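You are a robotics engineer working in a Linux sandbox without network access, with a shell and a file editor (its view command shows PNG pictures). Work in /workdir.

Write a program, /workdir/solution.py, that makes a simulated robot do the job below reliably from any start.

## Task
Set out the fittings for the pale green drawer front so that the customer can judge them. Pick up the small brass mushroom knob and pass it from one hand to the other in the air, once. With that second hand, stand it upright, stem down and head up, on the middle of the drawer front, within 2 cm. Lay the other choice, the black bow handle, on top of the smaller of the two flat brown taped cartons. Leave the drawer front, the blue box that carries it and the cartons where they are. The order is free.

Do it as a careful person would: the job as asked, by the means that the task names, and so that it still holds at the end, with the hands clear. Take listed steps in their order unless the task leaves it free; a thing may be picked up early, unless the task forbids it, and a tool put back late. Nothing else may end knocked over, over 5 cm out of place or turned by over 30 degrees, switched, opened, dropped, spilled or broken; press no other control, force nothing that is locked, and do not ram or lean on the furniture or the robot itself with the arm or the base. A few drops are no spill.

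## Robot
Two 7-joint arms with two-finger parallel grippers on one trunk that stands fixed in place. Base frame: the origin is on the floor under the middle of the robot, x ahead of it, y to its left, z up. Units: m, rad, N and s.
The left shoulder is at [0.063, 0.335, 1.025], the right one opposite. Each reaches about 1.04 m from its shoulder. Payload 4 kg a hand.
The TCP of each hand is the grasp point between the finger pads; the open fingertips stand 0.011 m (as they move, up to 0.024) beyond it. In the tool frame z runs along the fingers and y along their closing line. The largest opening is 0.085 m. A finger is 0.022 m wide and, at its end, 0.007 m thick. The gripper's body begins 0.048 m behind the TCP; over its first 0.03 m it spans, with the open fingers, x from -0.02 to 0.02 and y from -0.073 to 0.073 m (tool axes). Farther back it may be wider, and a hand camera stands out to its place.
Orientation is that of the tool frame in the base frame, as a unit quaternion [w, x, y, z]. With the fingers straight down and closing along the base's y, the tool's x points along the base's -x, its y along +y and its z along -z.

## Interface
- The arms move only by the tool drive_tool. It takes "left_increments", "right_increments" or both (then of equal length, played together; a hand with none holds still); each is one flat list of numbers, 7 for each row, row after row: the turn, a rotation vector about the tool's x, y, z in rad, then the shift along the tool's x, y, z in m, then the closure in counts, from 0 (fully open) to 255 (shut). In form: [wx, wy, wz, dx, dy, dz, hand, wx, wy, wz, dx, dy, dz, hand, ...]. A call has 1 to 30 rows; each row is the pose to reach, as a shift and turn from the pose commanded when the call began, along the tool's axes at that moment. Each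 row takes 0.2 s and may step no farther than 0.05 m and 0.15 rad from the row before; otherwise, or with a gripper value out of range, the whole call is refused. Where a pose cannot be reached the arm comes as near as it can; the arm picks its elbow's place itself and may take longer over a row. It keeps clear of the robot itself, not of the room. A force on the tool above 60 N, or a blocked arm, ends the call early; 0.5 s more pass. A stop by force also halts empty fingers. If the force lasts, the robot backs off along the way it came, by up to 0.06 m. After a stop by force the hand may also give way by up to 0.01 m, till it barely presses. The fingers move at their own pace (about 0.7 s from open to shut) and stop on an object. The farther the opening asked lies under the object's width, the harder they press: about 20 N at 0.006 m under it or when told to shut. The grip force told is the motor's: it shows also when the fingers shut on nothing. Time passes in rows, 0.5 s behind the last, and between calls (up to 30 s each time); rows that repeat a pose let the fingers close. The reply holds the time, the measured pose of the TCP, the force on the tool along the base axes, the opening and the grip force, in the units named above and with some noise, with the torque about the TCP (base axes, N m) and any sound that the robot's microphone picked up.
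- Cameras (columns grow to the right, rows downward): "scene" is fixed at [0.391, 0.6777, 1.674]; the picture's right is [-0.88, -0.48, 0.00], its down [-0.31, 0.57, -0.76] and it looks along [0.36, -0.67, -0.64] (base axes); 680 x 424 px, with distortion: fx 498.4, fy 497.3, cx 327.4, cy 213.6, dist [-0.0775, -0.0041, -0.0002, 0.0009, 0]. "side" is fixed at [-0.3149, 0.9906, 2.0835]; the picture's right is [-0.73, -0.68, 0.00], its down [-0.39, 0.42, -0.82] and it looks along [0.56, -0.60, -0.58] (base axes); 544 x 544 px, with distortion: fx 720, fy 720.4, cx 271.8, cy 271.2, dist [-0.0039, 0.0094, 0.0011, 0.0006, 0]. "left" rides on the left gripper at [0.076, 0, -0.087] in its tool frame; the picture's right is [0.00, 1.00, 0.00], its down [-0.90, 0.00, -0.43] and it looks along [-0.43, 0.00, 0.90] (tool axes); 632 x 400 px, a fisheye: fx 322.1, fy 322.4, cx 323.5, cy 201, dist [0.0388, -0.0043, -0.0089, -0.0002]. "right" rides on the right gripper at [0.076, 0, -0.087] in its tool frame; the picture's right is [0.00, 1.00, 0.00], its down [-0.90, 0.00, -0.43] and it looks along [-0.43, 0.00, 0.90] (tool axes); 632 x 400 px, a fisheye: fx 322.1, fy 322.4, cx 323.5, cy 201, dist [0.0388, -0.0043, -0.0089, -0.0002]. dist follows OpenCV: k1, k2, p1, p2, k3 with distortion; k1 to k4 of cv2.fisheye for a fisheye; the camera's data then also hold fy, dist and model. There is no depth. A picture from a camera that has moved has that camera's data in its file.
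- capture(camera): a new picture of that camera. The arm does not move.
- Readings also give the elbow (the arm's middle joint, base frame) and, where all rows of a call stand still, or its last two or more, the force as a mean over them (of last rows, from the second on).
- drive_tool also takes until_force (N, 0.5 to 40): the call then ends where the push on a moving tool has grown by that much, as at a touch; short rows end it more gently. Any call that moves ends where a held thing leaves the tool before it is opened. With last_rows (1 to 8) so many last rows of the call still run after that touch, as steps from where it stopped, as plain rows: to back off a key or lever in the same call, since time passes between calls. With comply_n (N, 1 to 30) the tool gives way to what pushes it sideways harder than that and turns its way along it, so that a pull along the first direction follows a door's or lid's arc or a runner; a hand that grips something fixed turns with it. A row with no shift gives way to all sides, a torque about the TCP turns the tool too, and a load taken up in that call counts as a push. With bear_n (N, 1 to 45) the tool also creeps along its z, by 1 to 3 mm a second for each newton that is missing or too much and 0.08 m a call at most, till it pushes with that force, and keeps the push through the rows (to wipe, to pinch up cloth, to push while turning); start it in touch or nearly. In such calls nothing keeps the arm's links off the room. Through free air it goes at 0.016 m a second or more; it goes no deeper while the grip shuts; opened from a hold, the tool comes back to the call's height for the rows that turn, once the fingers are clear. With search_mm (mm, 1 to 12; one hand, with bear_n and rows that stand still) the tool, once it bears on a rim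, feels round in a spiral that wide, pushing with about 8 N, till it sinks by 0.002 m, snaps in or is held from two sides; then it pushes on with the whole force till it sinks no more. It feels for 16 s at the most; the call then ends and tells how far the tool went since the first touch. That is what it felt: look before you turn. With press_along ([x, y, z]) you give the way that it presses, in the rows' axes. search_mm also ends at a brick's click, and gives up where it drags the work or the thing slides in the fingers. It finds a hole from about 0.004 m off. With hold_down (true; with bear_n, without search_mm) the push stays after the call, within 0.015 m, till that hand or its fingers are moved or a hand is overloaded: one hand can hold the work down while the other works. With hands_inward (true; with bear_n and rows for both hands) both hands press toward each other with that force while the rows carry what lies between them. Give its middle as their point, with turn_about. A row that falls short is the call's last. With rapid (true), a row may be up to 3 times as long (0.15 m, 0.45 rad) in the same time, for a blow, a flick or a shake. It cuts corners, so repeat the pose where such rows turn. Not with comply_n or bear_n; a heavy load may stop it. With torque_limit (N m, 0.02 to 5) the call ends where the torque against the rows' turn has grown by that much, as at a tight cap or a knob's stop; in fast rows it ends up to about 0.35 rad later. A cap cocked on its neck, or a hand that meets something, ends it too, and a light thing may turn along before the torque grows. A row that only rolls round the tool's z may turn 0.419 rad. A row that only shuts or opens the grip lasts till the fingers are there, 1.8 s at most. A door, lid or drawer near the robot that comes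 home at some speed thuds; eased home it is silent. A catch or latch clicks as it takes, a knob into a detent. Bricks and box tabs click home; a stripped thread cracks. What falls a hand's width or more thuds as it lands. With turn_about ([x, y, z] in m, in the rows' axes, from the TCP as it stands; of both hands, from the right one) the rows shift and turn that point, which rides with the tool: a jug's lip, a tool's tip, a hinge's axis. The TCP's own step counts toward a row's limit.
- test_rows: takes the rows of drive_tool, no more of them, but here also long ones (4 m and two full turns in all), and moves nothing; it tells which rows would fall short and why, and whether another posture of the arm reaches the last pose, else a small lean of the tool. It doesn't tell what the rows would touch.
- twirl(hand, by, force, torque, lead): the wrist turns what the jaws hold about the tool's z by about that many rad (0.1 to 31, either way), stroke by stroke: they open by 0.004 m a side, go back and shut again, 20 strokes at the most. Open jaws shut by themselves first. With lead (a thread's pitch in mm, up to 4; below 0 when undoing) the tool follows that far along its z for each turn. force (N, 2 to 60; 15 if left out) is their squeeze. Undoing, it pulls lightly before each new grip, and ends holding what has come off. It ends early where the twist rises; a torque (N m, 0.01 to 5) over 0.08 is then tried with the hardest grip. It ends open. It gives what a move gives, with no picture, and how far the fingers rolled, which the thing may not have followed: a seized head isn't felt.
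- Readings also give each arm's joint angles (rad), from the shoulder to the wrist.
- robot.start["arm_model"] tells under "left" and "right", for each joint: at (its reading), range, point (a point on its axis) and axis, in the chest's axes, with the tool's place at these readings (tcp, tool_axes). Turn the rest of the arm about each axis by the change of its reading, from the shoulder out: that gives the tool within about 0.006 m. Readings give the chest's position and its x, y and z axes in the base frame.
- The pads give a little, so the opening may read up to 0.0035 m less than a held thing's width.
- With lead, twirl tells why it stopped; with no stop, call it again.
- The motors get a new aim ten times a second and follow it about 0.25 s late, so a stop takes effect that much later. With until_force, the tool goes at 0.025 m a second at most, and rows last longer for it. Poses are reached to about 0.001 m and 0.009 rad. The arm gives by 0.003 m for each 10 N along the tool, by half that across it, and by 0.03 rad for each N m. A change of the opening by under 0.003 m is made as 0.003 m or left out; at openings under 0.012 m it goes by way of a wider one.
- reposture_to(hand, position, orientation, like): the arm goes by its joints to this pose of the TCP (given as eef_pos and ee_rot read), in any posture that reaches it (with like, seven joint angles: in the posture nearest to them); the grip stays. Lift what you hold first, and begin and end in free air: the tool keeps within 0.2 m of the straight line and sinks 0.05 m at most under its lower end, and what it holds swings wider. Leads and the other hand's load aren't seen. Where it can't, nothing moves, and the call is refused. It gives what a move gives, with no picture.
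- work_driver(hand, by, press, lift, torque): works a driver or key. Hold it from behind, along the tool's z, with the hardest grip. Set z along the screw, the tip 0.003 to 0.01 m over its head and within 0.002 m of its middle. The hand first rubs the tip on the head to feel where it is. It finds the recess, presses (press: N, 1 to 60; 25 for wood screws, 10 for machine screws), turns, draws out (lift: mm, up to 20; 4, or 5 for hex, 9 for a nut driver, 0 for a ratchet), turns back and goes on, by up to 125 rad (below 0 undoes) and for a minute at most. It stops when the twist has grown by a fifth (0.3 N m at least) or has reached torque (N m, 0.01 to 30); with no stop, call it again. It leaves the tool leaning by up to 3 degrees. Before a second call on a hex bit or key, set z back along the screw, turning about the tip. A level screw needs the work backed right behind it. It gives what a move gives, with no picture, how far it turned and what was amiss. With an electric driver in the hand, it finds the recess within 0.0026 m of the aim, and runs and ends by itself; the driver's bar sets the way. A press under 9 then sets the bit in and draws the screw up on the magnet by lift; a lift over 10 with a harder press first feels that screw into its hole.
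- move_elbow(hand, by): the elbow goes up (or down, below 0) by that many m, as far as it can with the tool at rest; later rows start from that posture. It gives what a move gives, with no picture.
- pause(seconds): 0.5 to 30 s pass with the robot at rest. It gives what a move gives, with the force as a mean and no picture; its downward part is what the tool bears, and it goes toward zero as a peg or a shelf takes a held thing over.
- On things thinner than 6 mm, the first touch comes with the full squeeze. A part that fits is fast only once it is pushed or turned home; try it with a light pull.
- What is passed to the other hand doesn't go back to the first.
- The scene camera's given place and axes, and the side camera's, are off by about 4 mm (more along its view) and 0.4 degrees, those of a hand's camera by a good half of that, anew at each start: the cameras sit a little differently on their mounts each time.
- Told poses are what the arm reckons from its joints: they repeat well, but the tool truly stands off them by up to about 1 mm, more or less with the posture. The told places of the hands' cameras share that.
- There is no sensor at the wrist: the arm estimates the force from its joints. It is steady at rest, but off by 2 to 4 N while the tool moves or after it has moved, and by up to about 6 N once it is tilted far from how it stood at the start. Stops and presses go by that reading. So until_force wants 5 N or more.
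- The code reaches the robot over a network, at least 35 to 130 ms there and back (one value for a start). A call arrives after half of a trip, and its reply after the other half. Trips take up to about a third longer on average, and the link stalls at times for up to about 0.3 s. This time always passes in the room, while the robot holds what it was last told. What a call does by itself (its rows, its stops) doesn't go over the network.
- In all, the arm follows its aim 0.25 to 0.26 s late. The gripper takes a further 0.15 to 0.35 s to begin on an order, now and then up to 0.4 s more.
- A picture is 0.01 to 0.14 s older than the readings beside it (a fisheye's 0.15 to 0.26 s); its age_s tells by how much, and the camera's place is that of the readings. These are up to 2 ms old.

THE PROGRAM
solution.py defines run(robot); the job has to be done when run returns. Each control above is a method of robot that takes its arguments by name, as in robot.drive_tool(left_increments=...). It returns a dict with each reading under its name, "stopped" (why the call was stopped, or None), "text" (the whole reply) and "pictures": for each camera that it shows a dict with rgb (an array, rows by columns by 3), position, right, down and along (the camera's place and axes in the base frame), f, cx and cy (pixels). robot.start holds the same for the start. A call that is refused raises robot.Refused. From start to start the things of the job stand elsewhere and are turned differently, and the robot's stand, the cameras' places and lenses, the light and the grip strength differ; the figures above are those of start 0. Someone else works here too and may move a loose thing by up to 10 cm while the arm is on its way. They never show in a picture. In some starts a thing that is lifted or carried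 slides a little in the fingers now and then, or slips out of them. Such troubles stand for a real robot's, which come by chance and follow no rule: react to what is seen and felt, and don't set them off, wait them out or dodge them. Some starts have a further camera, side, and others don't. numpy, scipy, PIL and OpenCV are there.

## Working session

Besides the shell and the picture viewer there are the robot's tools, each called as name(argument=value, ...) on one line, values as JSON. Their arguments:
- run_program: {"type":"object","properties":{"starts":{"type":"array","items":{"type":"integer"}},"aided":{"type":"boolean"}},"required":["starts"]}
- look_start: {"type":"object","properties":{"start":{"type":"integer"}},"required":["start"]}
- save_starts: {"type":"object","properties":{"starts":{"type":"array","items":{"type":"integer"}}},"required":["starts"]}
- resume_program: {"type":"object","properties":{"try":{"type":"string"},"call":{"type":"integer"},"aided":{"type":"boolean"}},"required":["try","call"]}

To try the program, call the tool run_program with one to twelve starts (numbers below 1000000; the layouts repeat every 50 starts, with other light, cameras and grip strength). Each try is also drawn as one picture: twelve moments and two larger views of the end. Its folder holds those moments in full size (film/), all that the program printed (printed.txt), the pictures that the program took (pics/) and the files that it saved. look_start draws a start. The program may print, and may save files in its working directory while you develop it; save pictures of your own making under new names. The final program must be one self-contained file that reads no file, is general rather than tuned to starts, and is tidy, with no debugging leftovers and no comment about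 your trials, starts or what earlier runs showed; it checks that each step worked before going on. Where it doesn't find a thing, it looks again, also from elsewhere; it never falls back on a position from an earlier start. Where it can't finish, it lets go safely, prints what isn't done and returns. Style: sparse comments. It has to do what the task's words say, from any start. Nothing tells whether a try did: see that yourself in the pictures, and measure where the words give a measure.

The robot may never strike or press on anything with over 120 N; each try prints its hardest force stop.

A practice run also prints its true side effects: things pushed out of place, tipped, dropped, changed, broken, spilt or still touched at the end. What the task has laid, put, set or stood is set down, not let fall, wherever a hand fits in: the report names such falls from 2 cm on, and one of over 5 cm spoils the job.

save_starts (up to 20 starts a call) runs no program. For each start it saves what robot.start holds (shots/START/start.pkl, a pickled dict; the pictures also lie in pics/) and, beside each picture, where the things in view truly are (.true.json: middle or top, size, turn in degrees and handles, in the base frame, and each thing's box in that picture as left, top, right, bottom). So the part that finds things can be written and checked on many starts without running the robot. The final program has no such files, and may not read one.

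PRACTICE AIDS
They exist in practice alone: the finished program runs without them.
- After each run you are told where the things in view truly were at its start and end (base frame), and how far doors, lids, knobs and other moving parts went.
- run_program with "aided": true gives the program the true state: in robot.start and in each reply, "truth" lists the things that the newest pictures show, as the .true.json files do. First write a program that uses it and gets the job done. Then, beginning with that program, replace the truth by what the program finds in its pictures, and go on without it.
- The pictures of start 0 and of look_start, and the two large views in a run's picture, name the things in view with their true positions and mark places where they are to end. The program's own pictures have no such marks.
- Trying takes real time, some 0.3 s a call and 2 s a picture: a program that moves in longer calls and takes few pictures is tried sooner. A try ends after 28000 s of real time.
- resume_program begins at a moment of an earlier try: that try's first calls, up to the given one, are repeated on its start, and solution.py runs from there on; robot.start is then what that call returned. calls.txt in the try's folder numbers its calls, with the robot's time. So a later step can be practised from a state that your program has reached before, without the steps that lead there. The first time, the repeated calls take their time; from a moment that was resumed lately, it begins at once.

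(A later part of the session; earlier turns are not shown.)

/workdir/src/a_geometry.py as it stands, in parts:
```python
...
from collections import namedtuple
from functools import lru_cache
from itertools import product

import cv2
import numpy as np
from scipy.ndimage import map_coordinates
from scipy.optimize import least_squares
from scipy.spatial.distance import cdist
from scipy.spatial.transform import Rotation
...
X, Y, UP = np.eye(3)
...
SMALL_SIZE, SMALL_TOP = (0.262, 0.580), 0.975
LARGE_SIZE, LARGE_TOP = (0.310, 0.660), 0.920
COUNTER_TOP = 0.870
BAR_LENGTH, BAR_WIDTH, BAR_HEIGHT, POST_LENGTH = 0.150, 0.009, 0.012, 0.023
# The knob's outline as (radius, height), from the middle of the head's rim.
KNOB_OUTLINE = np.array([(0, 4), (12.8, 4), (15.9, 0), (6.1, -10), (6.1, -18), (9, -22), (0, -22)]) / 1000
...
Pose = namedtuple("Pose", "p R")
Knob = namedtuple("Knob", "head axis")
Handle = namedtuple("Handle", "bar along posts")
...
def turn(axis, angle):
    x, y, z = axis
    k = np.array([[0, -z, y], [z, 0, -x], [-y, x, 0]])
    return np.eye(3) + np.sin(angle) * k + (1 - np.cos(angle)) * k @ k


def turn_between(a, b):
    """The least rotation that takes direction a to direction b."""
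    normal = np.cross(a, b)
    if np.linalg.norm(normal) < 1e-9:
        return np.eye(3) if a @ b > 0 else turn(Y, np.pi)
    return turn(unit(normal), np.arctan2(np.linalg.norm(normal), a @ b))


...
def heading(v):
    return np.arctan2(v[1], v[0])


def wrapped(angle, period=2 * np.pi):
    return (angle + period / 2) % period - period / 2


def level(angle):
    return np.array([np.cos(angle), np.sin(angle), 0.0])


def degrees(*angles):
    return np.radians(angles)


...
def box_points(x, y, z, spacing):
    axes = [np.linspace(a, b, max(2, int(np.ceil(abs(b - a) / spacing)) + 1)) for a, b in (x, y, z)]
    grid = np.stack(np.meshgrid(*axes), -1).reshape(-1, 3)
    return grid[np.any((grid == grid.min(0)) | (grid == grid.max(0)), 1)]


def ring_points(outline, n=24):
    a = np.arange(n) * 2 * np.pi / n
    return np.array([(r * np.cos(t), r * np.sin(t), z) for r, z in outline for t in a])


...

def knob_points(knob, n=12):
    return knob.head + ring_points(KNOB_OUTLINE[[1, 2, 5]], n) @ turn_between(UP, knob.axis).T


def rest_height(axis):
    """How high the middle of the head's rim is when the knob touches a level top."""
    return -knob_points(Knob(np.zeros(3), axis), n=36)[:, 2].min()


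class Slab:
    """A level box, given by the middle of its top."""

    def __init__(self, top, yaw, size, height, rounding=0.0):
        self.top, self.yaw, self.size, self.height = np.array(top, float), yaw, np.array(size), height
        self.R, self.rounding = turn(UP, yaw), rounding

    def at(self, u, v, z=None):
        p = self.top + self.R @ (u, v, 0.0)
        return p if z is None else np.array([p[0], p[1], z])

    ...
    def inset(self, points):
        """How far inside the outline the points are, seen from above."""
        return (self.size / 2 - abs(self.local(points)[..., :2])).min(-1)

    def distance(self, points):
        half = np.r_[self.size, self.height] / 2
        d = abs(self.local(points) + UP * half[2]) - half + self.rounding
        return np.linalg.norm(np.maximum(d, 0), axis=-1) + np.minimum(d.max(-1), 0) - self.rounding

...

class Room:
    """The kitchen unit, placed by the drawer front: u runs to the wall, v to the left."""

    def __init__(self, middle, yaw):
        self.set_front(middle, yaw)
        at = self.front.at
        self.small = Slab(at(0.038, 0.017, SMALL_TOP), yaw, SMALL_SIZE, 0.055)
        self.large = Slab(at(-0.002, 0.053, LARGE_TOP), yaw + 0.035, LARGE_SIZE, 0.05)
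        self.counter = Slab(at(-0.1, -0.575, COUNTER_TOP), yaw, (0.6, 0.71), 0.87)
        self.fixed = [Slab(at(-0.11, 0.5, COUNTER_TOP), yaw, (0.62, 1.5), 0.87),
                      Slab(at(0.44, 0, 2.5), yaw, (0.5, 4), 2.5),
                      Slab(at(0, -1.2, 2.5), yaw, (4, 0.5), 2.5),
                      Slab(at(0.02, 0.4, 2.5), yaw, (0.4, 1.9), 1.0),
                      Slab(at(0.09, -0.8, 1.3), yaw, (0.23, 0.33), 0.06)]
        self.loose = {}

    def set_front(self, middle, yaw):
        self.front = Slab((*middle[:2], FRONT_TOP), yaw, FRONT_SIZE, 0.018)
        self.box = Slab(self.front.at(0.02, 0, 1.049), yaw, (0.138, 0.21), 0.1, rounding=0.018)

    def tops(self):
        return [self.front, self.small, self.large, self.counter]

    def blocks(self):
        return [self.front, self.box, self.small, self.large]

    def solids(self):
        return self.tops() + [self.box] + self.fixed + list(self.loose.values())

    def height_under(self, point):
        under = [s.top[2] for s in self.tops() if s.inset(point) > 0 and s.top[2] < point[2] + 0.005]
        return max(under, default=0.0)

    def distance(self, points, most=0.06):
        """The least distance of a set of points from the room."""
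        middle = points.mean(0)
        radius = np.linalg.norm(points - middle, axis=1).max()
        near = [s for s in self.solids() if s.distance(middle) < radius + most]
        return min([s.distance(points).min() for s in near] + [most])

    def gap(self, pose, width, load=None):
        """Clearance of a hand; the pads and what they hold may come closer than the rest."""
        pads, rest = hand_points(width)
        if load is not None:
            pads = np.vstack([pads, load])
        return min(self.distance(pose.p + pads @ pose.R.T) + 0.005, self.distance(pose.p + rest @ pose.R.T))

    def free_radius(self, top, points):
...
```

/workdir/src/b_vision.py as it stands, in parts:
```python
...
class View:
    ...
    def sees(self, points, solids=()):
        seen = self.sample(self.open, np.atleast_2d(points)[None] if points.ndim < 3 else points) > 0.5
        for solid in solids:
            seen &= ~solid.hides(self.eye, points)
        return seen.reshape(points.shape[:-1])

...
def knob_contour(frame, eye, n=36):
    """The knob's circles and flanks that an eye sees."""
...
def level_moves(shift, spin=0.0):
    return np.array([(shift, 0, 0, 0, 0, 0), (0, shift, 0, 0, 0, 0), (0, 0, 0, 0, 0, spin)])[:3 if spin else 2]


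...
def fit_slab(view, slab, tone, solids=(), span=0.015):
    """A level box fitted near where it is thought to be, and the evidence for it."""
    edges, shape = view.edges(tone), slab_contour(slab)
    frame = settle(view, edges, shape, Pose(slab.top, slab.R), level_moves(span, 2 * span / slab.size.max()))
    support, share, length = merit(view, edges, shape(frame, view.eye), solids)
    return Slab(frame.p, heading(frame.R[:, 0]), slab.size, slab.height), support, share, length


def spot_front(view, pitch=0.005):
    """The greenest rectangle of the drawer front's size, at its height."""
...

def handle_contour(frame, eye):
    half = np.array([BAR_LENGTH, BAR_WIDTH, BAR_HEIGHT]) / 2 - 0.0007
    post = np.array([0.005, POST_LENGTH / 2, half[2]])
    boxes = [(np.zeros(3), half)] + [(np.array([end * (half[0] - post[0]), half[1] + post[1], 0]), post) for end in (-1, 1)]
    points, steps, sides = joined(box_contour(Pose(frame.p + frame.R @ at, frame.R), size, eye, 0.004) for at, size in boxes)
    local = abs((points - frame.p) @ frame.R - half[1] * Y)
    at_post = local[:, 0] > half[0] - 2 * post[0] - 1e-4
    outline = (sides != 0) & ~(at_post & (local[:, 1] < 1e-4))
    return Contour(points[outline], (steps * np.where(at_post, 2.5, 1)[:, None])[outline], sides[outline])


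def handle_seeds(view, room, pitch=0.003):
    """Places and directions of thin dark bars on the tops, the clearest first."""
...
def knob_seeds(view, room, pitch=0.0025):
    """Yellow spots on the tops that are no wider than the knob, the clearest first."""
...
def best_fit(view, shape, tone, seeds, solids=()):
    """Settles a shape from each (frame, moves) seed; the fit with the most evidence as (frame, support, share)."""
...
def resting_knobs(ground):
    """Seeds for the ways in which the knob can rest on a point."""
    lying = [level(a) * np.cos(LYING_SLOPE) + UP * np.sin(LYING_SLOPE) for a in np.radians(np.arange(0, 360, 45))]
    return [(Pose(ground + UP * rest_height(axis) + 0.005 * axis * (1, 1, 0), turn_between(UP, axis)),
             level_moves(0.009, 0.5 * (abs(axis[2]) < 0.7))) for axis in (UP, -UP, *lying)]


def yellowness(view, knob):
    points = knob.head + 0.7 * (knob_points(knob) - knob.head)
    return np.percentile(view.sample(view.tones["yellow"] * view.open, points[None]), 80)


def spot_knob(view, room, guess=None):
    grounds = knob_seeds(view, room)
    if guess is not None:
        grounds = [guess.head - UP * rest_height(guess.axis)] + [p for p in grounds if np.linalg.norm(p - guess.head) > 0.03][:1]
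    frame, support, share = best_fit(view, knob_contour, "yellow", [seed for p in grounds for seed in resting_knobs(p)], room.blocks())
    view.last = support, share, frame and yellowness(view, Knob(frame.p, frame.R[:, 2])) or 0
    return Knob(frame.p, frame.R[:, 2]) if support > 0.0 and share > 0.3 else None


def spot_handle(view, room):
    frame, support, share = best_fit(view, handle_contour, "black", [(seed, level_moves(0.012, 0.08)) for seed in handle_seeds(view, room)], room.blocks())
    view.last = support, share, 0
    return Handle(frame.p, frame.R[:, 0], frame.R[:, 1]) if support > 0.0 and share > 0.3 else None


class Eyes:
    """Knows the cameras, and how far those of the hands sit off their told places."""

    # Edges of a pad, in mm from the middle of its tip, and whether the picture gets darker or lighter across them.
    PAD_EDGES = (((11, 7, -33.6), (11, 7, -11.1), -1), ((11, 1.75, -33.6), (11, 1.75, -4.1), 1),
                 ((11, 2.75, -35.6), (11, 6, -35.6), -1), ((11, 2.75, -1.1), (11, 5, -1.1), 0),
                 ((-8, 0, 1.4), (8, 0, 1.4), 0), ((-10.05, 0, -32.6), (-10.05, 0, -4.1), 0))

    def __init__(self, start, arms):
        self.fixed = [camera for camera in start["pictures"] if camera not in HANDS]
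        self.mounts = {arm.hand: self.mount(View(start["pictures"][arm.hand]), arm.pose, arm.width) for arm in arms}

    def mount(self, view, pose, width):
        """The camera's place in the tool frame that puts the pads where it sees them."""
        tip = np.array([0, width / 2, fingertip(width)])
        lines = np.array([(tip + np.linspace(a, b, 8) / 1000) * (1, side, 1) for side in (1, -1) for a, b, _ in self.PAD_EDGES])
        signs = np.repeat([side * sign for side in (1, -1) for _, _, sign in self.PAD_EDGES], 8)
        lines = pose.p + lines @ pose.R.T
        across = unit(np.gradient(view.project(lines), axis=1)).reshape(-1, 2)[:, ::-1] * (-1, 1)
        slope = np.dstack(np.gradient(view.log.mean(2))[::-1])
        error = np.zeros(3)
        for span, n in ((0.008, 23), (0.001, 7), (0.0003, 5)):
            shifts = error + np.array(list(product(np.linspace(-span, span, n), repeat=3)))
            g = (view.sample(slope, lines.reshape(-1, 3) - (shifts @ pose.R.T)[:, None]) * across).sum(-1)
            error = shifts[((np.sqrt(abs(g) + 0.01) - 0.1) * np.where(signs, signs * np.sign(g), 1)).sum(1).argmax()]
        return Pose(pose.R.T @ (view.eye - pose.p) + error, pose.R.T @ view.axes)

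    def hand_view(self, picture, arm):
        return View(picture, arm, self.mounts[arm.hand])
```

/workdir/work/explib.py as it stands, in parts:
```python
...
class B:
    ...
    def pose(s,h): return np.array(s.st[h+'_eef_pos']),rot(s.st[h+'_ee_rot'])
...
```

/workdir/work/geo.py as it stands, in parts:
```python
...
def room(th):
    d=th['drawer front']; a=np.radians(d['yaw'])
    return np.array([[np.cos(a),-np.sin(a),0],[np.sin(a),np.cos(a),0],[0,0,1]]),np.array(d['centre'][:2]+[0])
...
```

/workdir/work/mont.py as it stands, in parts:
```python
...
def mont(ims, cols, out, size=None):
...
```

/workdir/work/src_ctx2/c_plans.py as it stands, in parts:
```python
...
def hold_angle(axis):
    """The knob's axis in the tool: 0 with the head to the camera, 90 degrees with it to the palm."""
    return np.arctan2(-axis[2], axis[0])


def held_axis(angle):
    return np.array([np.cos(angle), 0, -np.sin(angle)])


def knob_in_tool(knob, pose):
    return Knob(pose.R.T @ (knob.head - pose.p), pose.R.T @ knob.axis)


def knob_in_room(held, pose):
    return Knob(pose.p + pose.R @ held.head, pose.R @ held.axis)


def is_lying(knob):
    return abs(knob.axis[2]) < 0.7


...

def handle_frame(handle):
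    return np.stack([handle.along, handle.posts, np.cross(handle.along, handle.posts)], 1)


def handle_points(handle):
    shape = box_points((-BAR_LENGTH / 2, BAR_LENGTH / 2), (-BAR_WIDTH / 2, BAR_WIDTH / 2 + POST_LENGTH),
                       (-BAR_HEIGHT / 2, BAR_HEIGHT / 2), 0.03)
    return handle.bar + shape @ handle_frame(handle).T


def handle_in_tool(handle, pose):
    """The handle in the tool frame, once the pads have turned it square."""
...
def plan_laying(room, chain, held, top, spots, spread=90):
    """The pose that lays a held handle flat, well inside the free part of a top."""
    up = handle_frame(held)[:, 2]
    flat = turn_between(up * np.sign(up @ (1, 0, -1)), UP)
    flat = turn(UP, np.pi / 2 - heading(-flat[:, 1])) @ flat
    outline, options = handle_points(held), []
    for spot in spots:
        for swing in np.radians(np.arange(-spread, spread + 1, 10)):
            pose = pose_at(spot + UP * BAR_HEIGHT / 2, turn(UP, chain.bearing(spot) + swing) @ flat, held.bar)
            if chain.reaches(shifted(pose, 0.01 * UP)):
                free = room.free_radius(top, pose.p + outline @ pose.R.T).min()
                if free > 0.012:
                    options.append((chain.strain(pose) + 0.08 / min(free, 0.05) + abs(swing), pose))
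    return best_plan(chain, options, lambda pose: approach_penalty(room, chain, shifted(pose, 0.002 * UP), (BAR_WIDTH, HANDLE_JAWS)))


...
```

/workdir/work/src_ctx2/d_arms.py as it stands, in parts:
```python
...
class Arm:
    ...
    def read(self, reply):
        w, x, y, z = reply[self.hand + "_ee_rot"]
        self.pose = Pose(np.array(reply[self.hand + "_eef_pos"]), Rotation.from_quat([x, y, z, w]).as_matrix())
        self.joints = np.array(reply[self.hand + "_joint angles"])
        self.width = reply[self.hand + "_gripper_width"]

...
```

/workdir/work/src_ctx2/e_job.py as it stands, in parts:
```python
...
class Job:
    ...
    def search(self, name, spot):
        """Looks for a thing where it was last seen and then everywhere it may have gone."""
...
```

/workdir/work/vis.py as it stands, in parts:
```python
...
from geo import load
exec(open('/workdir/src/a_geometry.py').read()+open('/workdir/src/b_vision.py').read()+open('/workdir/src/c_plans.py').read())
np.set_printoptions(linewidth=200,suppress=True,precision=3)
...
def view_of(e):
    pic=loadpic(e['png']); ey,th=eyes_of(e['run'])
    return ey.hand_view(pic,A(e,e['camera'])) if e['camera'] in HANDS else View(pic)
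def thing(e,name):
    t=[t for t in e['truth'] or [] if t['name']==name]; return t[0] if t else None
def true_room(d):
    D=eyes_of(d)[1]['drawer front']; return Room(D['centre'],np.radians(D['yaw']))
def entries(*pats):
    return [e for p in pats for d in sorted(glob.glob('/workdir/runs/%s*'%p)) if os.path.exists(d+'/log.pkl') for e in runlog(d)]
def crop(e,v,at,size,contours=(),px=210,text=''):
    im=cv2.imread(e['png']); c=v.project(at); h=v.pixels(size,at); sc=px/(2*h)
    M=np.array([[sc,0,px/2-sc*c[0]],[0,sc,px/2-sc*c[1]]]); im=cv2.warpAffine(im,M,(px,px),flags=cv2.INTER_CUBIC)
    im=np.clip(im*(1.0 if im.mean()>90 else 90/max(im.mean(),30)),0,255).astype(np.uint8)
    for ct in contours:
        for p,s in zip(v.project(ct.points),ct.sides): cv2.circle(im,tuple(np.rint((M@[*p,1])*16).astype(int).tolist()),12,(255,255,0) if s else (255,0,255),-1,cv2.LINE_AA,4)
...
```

View /workdir/work/m1.png

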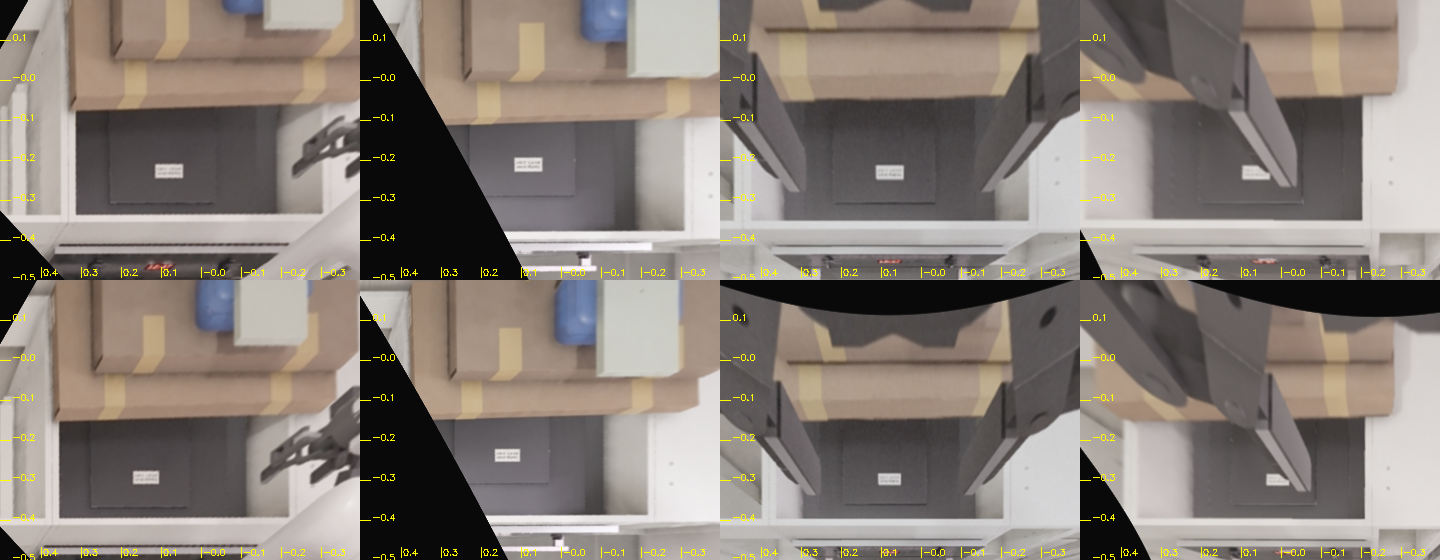

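```bash
cd /workdir && cp -r src work/src_ctx3 && python3 - <<'E'
import re
a=open('src/a_geometry.py').read()
a=a.replace("""from functools import lru_cache
from itertools import product
""","""from functools import lru_cache
from heapq import heappop, heappush
from itertools import product
""").replace("""from scipy.ndimage import map_coordinates
from scipy.optimize import least_squares
""","""from scipy.sparse.csgraph import dijkstra
""").replace("COUNTER_TOP = 0.870\n","COUNTER_TOP, OVEN_TOP = 0.870, 0.768\n")
i,j=a.index("class Room:"),a.index("    def distance(self, points, most=0.06):")
a=a[:i]+'''class Room:
    """The kitchen unit, placed by the drawer front: u runs to the wall, v to the left."""

    def __init__(self, front):
        self.set_front(front)
        at, self.yaw = front.at, front.yaw
        self.small = Slab(at(0.038, 0.017, SMALL_TOP), self.yaw, SMALL_SIZE, 0.055)
        self.large = Slab(at(-0.002, 0.053, LARGE_TOP), self.yaw + 0.03, LARGE_SIZE, 0.05)
        self.counter = Slab(at(-0.11, -0.57, COUNTER_TOP), self.yaw, (0.62, 0.72), COUNTER_TOP)
        self.oven = Slab(at(-0.1, 0.075, OVEN_TOP), self.yaw, (0.59, 0.57), OVEN_TOP)
        self.fixed = [Slab(at(u, v, z), self.yaw, size, height) for u, v, z, size, height in (
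            (-0.43, 0.075, COUNTER_TOP, (0.07, 0.57), 0.87),  # the oven's front
            (-0.11, 0.8, COUNTER_TOP, (0.62, 0.88), 0.87),  # the open cabinet beside it
            (0.44, 0, 2.5, (0.5, 4), 2.5), (0, -1.2, 2.5, (4, 0.5), 2.5),  # walls
            (0.02, 0.4, 2.5, (0.4, 1.9), 1.0), (0.09, -0.8, 1.3, (0.23, 0.33), 0.06))]  # wall cabinets, pipes
        self.loose = {}

    def set_front(self, front):
        self.front = front
        self.box = Slab(front.at(0.02, 0, 1.049), front.yaw, (0.138, 0.21), 0.1, rounding=0.018)

    def tops(self):
        return [self.front, self.small, self.large, self.counter, self.oven]

    def blocks(self):
        """What may hide a thing on a top."""
        return [self.front, self.box, self.small, self.large, self.counter, self.fixed[0]]

    def solids(self):
        return self.tops() + [self.box] + self.fixed + list(self.loose.values())

    def height_under(self, points):
        return np.max([top.top[2] * ((top.inset(points) > 0) & (top.top[2] < points[..., 2] + 0.005)) for top in self.tops()], 0)

    def hazard(self, points, radius):
        """How bad it would be to lose a thing at these points: it falls far, or onto an edge."""
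        heights = np.array([self.height_under(points + radius * level(self.yaw + a)) for a in degrees(45, 135, 225, 315)])
        return points[..., 2] - heights.min(0) + np.ptp(heights, axis=0)

'''+a[j:]
open('src/a_geometry.py','w').write(a)

b=open('src/b_vision.py').read()
b=b.replace('''def handle_contour(frame, eye):''','''def find_front(views):
    """The drawer front as the view with the most evidence shows it, or None."""
    fits = [fit_slab(view, spot_front(view), "green") for view in views]
    fits = [(support * length, slab) for slab, support, share, length in fits if support > 0.6 and share > 0.4]
    if not fits:
        return None
    slab = max(fits, key=lambda fit: fit[0])[1]
    away = heading(slab.top)
    return Slab(slab.top, away + wrapped(slab.yaw - away, np.pi), slab.size, slab.height)


def measured(view, slab, tone, solids=(), least=0.6):
    """A box where a view shows it; unchanged if the view shows too little of it."""
    fitted, support, share, _ = fit_slab(view, slab, tone, solids)
    return fitted if support > least and share > 0.5 else slab


def handle_contour(frame, eye):''')
i,j=b.index("def spot_knob("),b.index("class Eyes:")
b=b[:i]+'''def spot_knob(view, room, guess=None):
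    """The knob at rest, near a guess if there is one; None if it isn't seen."""
    if guess is None:
        seeds = [seed for ground in knob_seeds(view, room) for seed in resting_knobs(ground)]
    else:
        seeds = [(knob_frame(guess), level_moves(0.008, 0.3 * is_lying(guess)))]
        if view.sees(knob_points(guess), room.blocks()).mean() > 0.8:
            seeds += resting_knobs(guess.head - UP * rest_height(guess.axis))
    frame, support, share = best_fit(view, knob_contour, "yellow", seeds, room.blocks())
    if share < 0.4:
        return None
    knob = Knob(frame.p, frame.R[:, 2])
    return knob if support > (0.55 if yellowness(view, knob) > 0.45 else 0.72) else None


def spot_held_knob(view, guess):
    """The knob between the pads, in the tool frame; it may have slid and rolled there."""
    p, R = view.pose
    moves = np.zeros((6, 6))
    moves[:3, :3], moves[3:, 3:] = R.T * [[0.005], [0.0008], [0.005]], R.T * [[0.07], [0.3], [0.07]]
    down = -R[2] * (1, 0, 1)
    seeds = [(knob_frame(Knob(p + R @ (guess.head + slide * down), R @ turn(Y, roll) @ guess.axis)), moves)
             for slide, roll in ((0, 0), (0.006, 0), (0.012, 0), (0.003, 0.6), (0.003, -0.6))]
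    frame, support, _ = best_fit(view, knob_contour, "yellow", seeds)
    view.last = support, _
    return knob_in_tool(Knob(frame.p, frame.R[:, 2]), view.pose) if support > 0.5 else None


def spot_handle(view, room, guess=None):
    """The handle lying flat, near a guess if there is one; None if it isn't seen."""
    frames = handle_seeds(view, room) if guess is None else [handle_frame(guess)]
    frame, support, share = best_fit(view, handle_contour, "black", [(f, level_moves(0.012, 0.08)) for f in frames], room.blocks())
    view.last = support, share
    clear = support > 0.9 and share > 0.65 if guess is None else support > 0.7 and share > 0.3
    return Handle(frame.p, frame.R[:, 0], frame.R[:, 1]) if clear else None


'''+b[j:]
open('src/b_vision.py','w').write(b)

c=open('src/c_plans.py').read()
mv=''
for name in ("knob_in_tool","knob_in_room","is_lying"):
    m=re.search(r"def %s\(.*?\n\n\n"%name,c,re.S); mv+=m.group(0); c=c.replace(m.group(0),"")
m=re.search(r"def handle_frame\(.*?\n\n\n",c,re.S); c=c.replace(m.group(0),"")
m=re.search(r"def handle_points\(.*?\n\n\n",c,re.S); c=c.replace(m.group(0),"")
c=c.replace("up = handle_frame(held)[:, 2]","up = np.cross(held.along, held.posts)")
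open('src/c_plans.py','w').write(c)
a=open('src/a_geometry.py').read()
a=a.replace('''def knob_points(knob, n=12):
    return knob.head + ring_points(KNOB_OUTLINE[[1, 2, 5]], n) @ turn_between(UP, knob.axis).T
''','''def knob_frame(knob):
    return Pose(knob.head, turn_between(UP, knob.axis))


def knob_points(knob, n=12):
    return knob.head + ring_points(KNOB_OUTLINE[[1, 2, 5]], n) @ knob_frame(knob).R.T
''').replace("class Slab:",mv+'''def handle_frame(handle):
    return Pose(handle.bar, np.stack([handle.along, handle.posts, np.cross(handle.along, handle.posts)], 1))


def handle_points(handle):
    shape = box_points((-BAR_LENGTH / 2, BAR_LENGTH / 2), (-BAR_WIDTH / 2, BAR_WIDTH / 2 + POST_LENGTH),
                       (-BAR_HEIGHT / 2, BAR_HEIGHT / 2), 0.03)
    return handle.bar + shape @ handle_frame(handle).R.T


class Slab:''')
open('src/a_geometry.py','w').write(a)
E
cd work && sed -i "s/return Room(D\['centre'\],np.radians(D\['yaw'\]))/return Room(Slab((*D['centre'][:2],FRONT_TOP),np.radians(D['yaw']),FRONT_SIZE,.018))/" vis.py && cat > t10.py <<'E'
from vis import *
ims=[]; held=None
for e in entries(*sys.argv[1:]):
    if 'check_hold' not in e['who']: continue
    t=thing(e,'brass knob'); v=view_of(e)
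    if not t: continue
    c=v.pose.R.T@(np.array(t['centre'])-v.pose.p)
    # guess: axis from tilt in the tool's x-z plane
    best=None
    for a in np.radians(np.arange(-180,180,1)):
        ax=held_axis(a); tilt=np.degrees(np.arccos(np.clip((v.pose.R@ax)[2],-1,1))); h=c+.009*ax
        sc=abs(tilt-t['tilt'])+300*np.linalg.norm(h-(0,0,.014))
        if best is None or sc<best[0]: best=sc,Knob(h,ax)
    g=best[1]; t0=time.time()
    guess=Knob(np.array([0,0,.013]),turn(Y,.15)@g.axis)
    f=spot_held_knob(v,guess); dt=time.time()-t0
    if f:
        k=knob_in_room(f,v.pose)
        print(e['run'][-7:],e['n'],e['camera'],'w%.1f'%(1e3*e[e['camera']+'_gripper_width']),'head',np.round(f.head*1e3,1),'err',np.round((f.head-.009*f.axis-c)*1e3,1),'tilt %.0f/%d'%(np.degrees(np.arccos(k.axis[2])),t['tilt']),'alpha %.0f ay %.2f'%(np.degrees(hold_angle(f.axis)),f.axis[1]),'sup %.2f sh %.2f'%v.last,'t%.1f'%dt)
        ims.append(crop(e,v,k.head,.035,[knob_contour(knob_frame(k),v.eye)],170))
    else: print(e['run'][-7:],e['n'],'none',v.last,np.round(g.head*1e3)); ims.append(crop(e,v,v.pose.p+v.pose.R@g.head,.035,[],170))
mont(ims,8,'m1.png')
E
python3 t10.py 009 010
```

```text
_start0 61 left w31.5 head [-3.5  0.2 14.9] err [ 2.8 -0.  -3.1] tilt 2/2 alpha 34 ay 0.02 sup 1.02 sh 0.84 t0.2
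_start0 78 left w31.5 head [-1.  -0.  20.8] err [ 0.2 -0.2  0.1] tilt 178/180 alpha -92 ay -0.00 sup 1.25 sh 0.85 t0.2
_start0 82 left w30.7 head [-3.8 -0.  21. ] err [0.  0.8 0.5] tilt 94/94 alpha -90 ay 0.01 sup 1.05 sh 0.86 t0.2
_start0 94 right w30.5 head [ 3.6  0.2 17.6] err [-1.1  0.3  3.4] tilt 88/88 alpha 15 ay -0.10 sup 1.04 sh 0.83 t0.2
_start0 96 none (np.float64(0.2342402013717482), np.float64(0.5016414735950372)) [-73. -53.  42.]
_start0 115 right w31.5 head [-10.    0.1  19.3] err [-0.1  0.3  1.7] tilt 179/180 alpha -161 ay 0.00 sup 1.27 sh 0.87 t0.2
_start0 118 right w31.5 head [-1.7  0.2 15.8] err [-2.3  0.1  9.6] tilt 47/74 alpha 80 ay 0.05 sup 0.71 sh 0.85 t0.2
_start1 39 left w31.6 head [ 0.8 -0.   8.2] err [ 1.9  0.1 -1.5] tilt 0/1 alpha 50 ay 0.00 sup 1.08 sh 0.77 t0.2
_start1 41 left w31.6 head [-0.1 -0.2  9.4] err [0.5 0.1 0.6] tilt 1/1 alpha 49 ay -0.00 sup 1.04 sh 0.76 t0.2
_start1 58 left w31.6 head [-1.7 -0.1 16.7] err [ 0.2  0.7 -0.1] tilt 1/0 alpha 90 ay -0.00 sup 1.13 sh 0.87 t0.2
_start1 62 left w31.6 head [-1.8 -0.1 17.7] err [0.7 0.5 1.7] tilt 30/30 alpha 90 ay -0.01 sup 0.94 sh 0.88 t0.2
_start1 75 none (np.float64(0.17536892092961043), np.float64(0.21697270083275705)) [-76.  27.  30.]
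_start1 94 right w31.2 head [-11.4   0.3  20.3] err [-0.1 -0.7  0.9] tilt 179/179 alpha -161 ay -0.01 sup 1.18 sh 0.86 t0.2
_start1 113 right w31.2 head [-9.9  0.3 18.2] err [ 0.1 -0.  -0.4] tilt 179/180 alpha -161 ay 0.00 sup 1.01 sh 0.85 t0.2
_start1 116 right w30.4 head [-1.6  1.  11.5] err [-4.6 -0.4  3. ] tilt 81/75 alpha 44 ay 0.05 sup 0.75 sh 0.74 t0.2
start12 72 left w31.3 head [2.5 0.  7.8] err [1.9 0.9 0.1] tilt 1/1 alpha 50 ay 0.01 sup 1.07 sh 0.73 t0.2
start12 74 left w31.3 head [ 1.9 -0.1  8.2] err [1.1 0.1 0.9] tilt 1/1 alpha 50 ay 0.02 sup 0.98 sh 0.77 t0.2
start12 91 left w31.6 head [ 0.1 -0.2 14.2] err [ 0.8  0.8 -1.3] tilt 1/0 alpha 89 ay -0.01 sup 1.12 sh 0.86 t0.2
start12 95 left w31.6 head [-0.5  0.  15.4] err [ 0.6  0.7 -0. ] tilt 31/30 alpha 91 ay -0.02 sup 0.93 sh 0.87 t0.2
start12 107 right w31.6 head [ 3.  -0.1 17.3] err [-1.   0.5  1.8] tilt 30/30 alpha 13 ay -0.01 sup 1.06 sh 0.87 t0.2
start12 109 right w31.6 head [ 3.2 -0.  17. ] err [-1.1  0.6  0.6] tilt 1/1 alpha 13 ay -0.01 sup 1.07 sh 0.87 t0.2
_start2 39 left w31.3 head [-7.8  0.  19.3] err [-1.9 -0.  -0.6] tilt 3/22 alpha 48 ay 0.04 sup 0.99 sh 0.88 t0.2
_start2 41 left w9.7 head [-13.1   1.3  23. ] err [ 3.5  5.8 -7. ] tilt 82/74 alpha 132 ay -0.08 sup 0.61 sh 0.34 t0.2
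_start2 44 left w9.4 head [-14.7   1.1  24.6] err [ 1.8  5.6 -5.6] tilt 84/73 alpha 133 ay -0.09 sup 0.62 sh 0.33 t0.2
_start2 46 left w9.4 head [-14.4   1.1  24.6] err [ 2.2  6.  -5.4] tilt 84/73 alpha 134 ay -0.09 sup 0.60 sh 0.34 t0.3
_start2 48 left w9.7 head [-13.1   1.3  21.9] err [ 3.7  6.2 -7.6] tilt 83/73 alpha 131 ay -0.08 sup 0.62 sh 0.34 t0.2
_start2 50 left w9.7 head [-13.7   1.2  23.5] err [ 2.9  6.3 -5.9] tilt 82/73 alpha 131 ay -0.09 sup 0.63 sh 0.34 t0.2
_start2 52 left w9.7 head [-13.8   1.2  23. ] err [ 3.1  6.2 -6.3] tilt 84/73 alpha 133 ay -0.09 sup 0.60 sh 0.33 t0.3
_start2 55 left w9.7 head [-13.5   1.2  24. ] err [ 2.7  6.  -5.6] tilt 82/74 alpha 131 ay -0.09 sup 0.58 sh 0.35 t0.3
_start2 57 left w9.7 head [-13.    1.2  23.8] err [ 2.6  6.3 -6. ] tilt 87/74 alpha 136 ay -0.09 sup 0.61 sh 0.36 t0.2
_start2 59 left w9.7 head [-12.7   1.2  23.7] err [ 3.   6.  -6.7] tilt 86/74 alpha 135 ay -0.10 sup 0.54 sh 0.36 t0.2
_start2 61 left w9.7 head [-12.3   1.1  23. ] err [ 2.5  6.  -7. ] tilt 84/72 alpha 134 ay -0.10 sup 0.63 sh 0.36 t0.2
_start2 63 left w9.7 head [-13.6   1.2  24.7] err [ 1.3  5.9 -5.3] tilt 85/72 alpha 134 ay -0.10 sup 0.57 sh 0.36 t0.2
_start2 65 left w9.7 head [-14.1   1.1  25.8] err [ 0.3  5.9 -4.7] tilt 85/72 alpha 134 ay -0.11 sup 0.57 sh 0.36 t0.2
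_start2 67 left w9.7 head [-13.1   1.   24.2] err [ 1.2  5.8 -5.9] tilt 85/72 alpha 133 ay -0.11 sup 0.58 sh 0.35 t0.3
_start2 69 left w9.7 head [-13.9   1.1  25.6] err [-0.1  5.7 -4.1] tilt 81/72 alpha 130 ay -0.09 sup 0.60 sh 0.35 t0.3
start24 39 left w30.0 head [-3.4 -0.2 18.3] err [-1.6  1.3  2.3] tilt 12/0 alpha 40 ay 0.14 sup 0.77 sh 0.82 t0.2
start24 41 left w30.0 head [-3.2 -0.1 19. ] err [-1.4  2.7  2.4] tilt 14/1 alpha 35 ay 0.11 sup 0.90 sh 0.82 t0.2
start24 58 left w30.7 head [-1.1 -0.1 15.8] err [-0.5  0.2  1.4] tilt 2/0 alpha 88 ay 0.02 sup 1.08 sh 0.83 t0.2
start24 76 left w31.4 head [-0.8 -0.  17.6] err [-2.2 -0.1  2.5] tilt 5/0 alpha 85 ay 0.02 sup 0.71 sh 0.86 t0.2
start24 80 left w31.4 head [ 0.3  0.1 16.9] err [0.5 0.4 1.8] tilt 49/48 alpha 91 ay 0.00 sup 1.03 sh 0.85 t0.3
start24 90 right w31.1 head [ 4.3 -0.  15.3] err [-0.3  0.   1.4] tilt 48/48 alpha 14 ay 0.01 sup 0.99 sh 0.86 t0.2
start24 92 right w31.1 head [ 4.8  0.  14.4] err [ 0.2  0.6 -0.1] tilt 1/0 alpha 13 ay -0.02 sup 1.06 sh 0.85 t0.2
_start4 39 left w31.3 head [4.4 0.  7.7] err [ 1.3  2.3 -0.3] tilt 4/4 alpha 49 ay -0.06 sup 1.07 sh 0.71 t0.2
_start4 41 left w31.3 head [ 2.9 -0.3  9.4] err [0.5 1.9 1.2] tilt 3/4 alpha 50 ay -0.06 sup 1.11 sh 0.73 t0.2
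_start4 58 left w31.3 head [ 1.3 -0.2 14.8] err [-0.1 -0.   1.3] tilt 3/3 alpha 88 ay -0.04 sup 1.07 sh 0.82 t0.2
_start4 62 left w31.3 head [ 0.6 -0.1 16. ] err [-1.4  1.2  3.5] tilt 59/59 alpha 91 ay -0.06 sup 0.95 sh 0.85 t0.3
_start4 73 right w31.3 head [ 6.9 -0.5 14.9] err [-1.3  0.   4. ] tilt 57/59 alpha 36 ay -0.05 sup 0.68 sh 0.77 t0.2
_start4 75 right w31.3 head [ 6.9 -0.  19.4] err [-3.  -0.2  5. ] tilt 2/4 alpha 13 ay 0.02 sup 0.76 sh 0.88 t0.3
```

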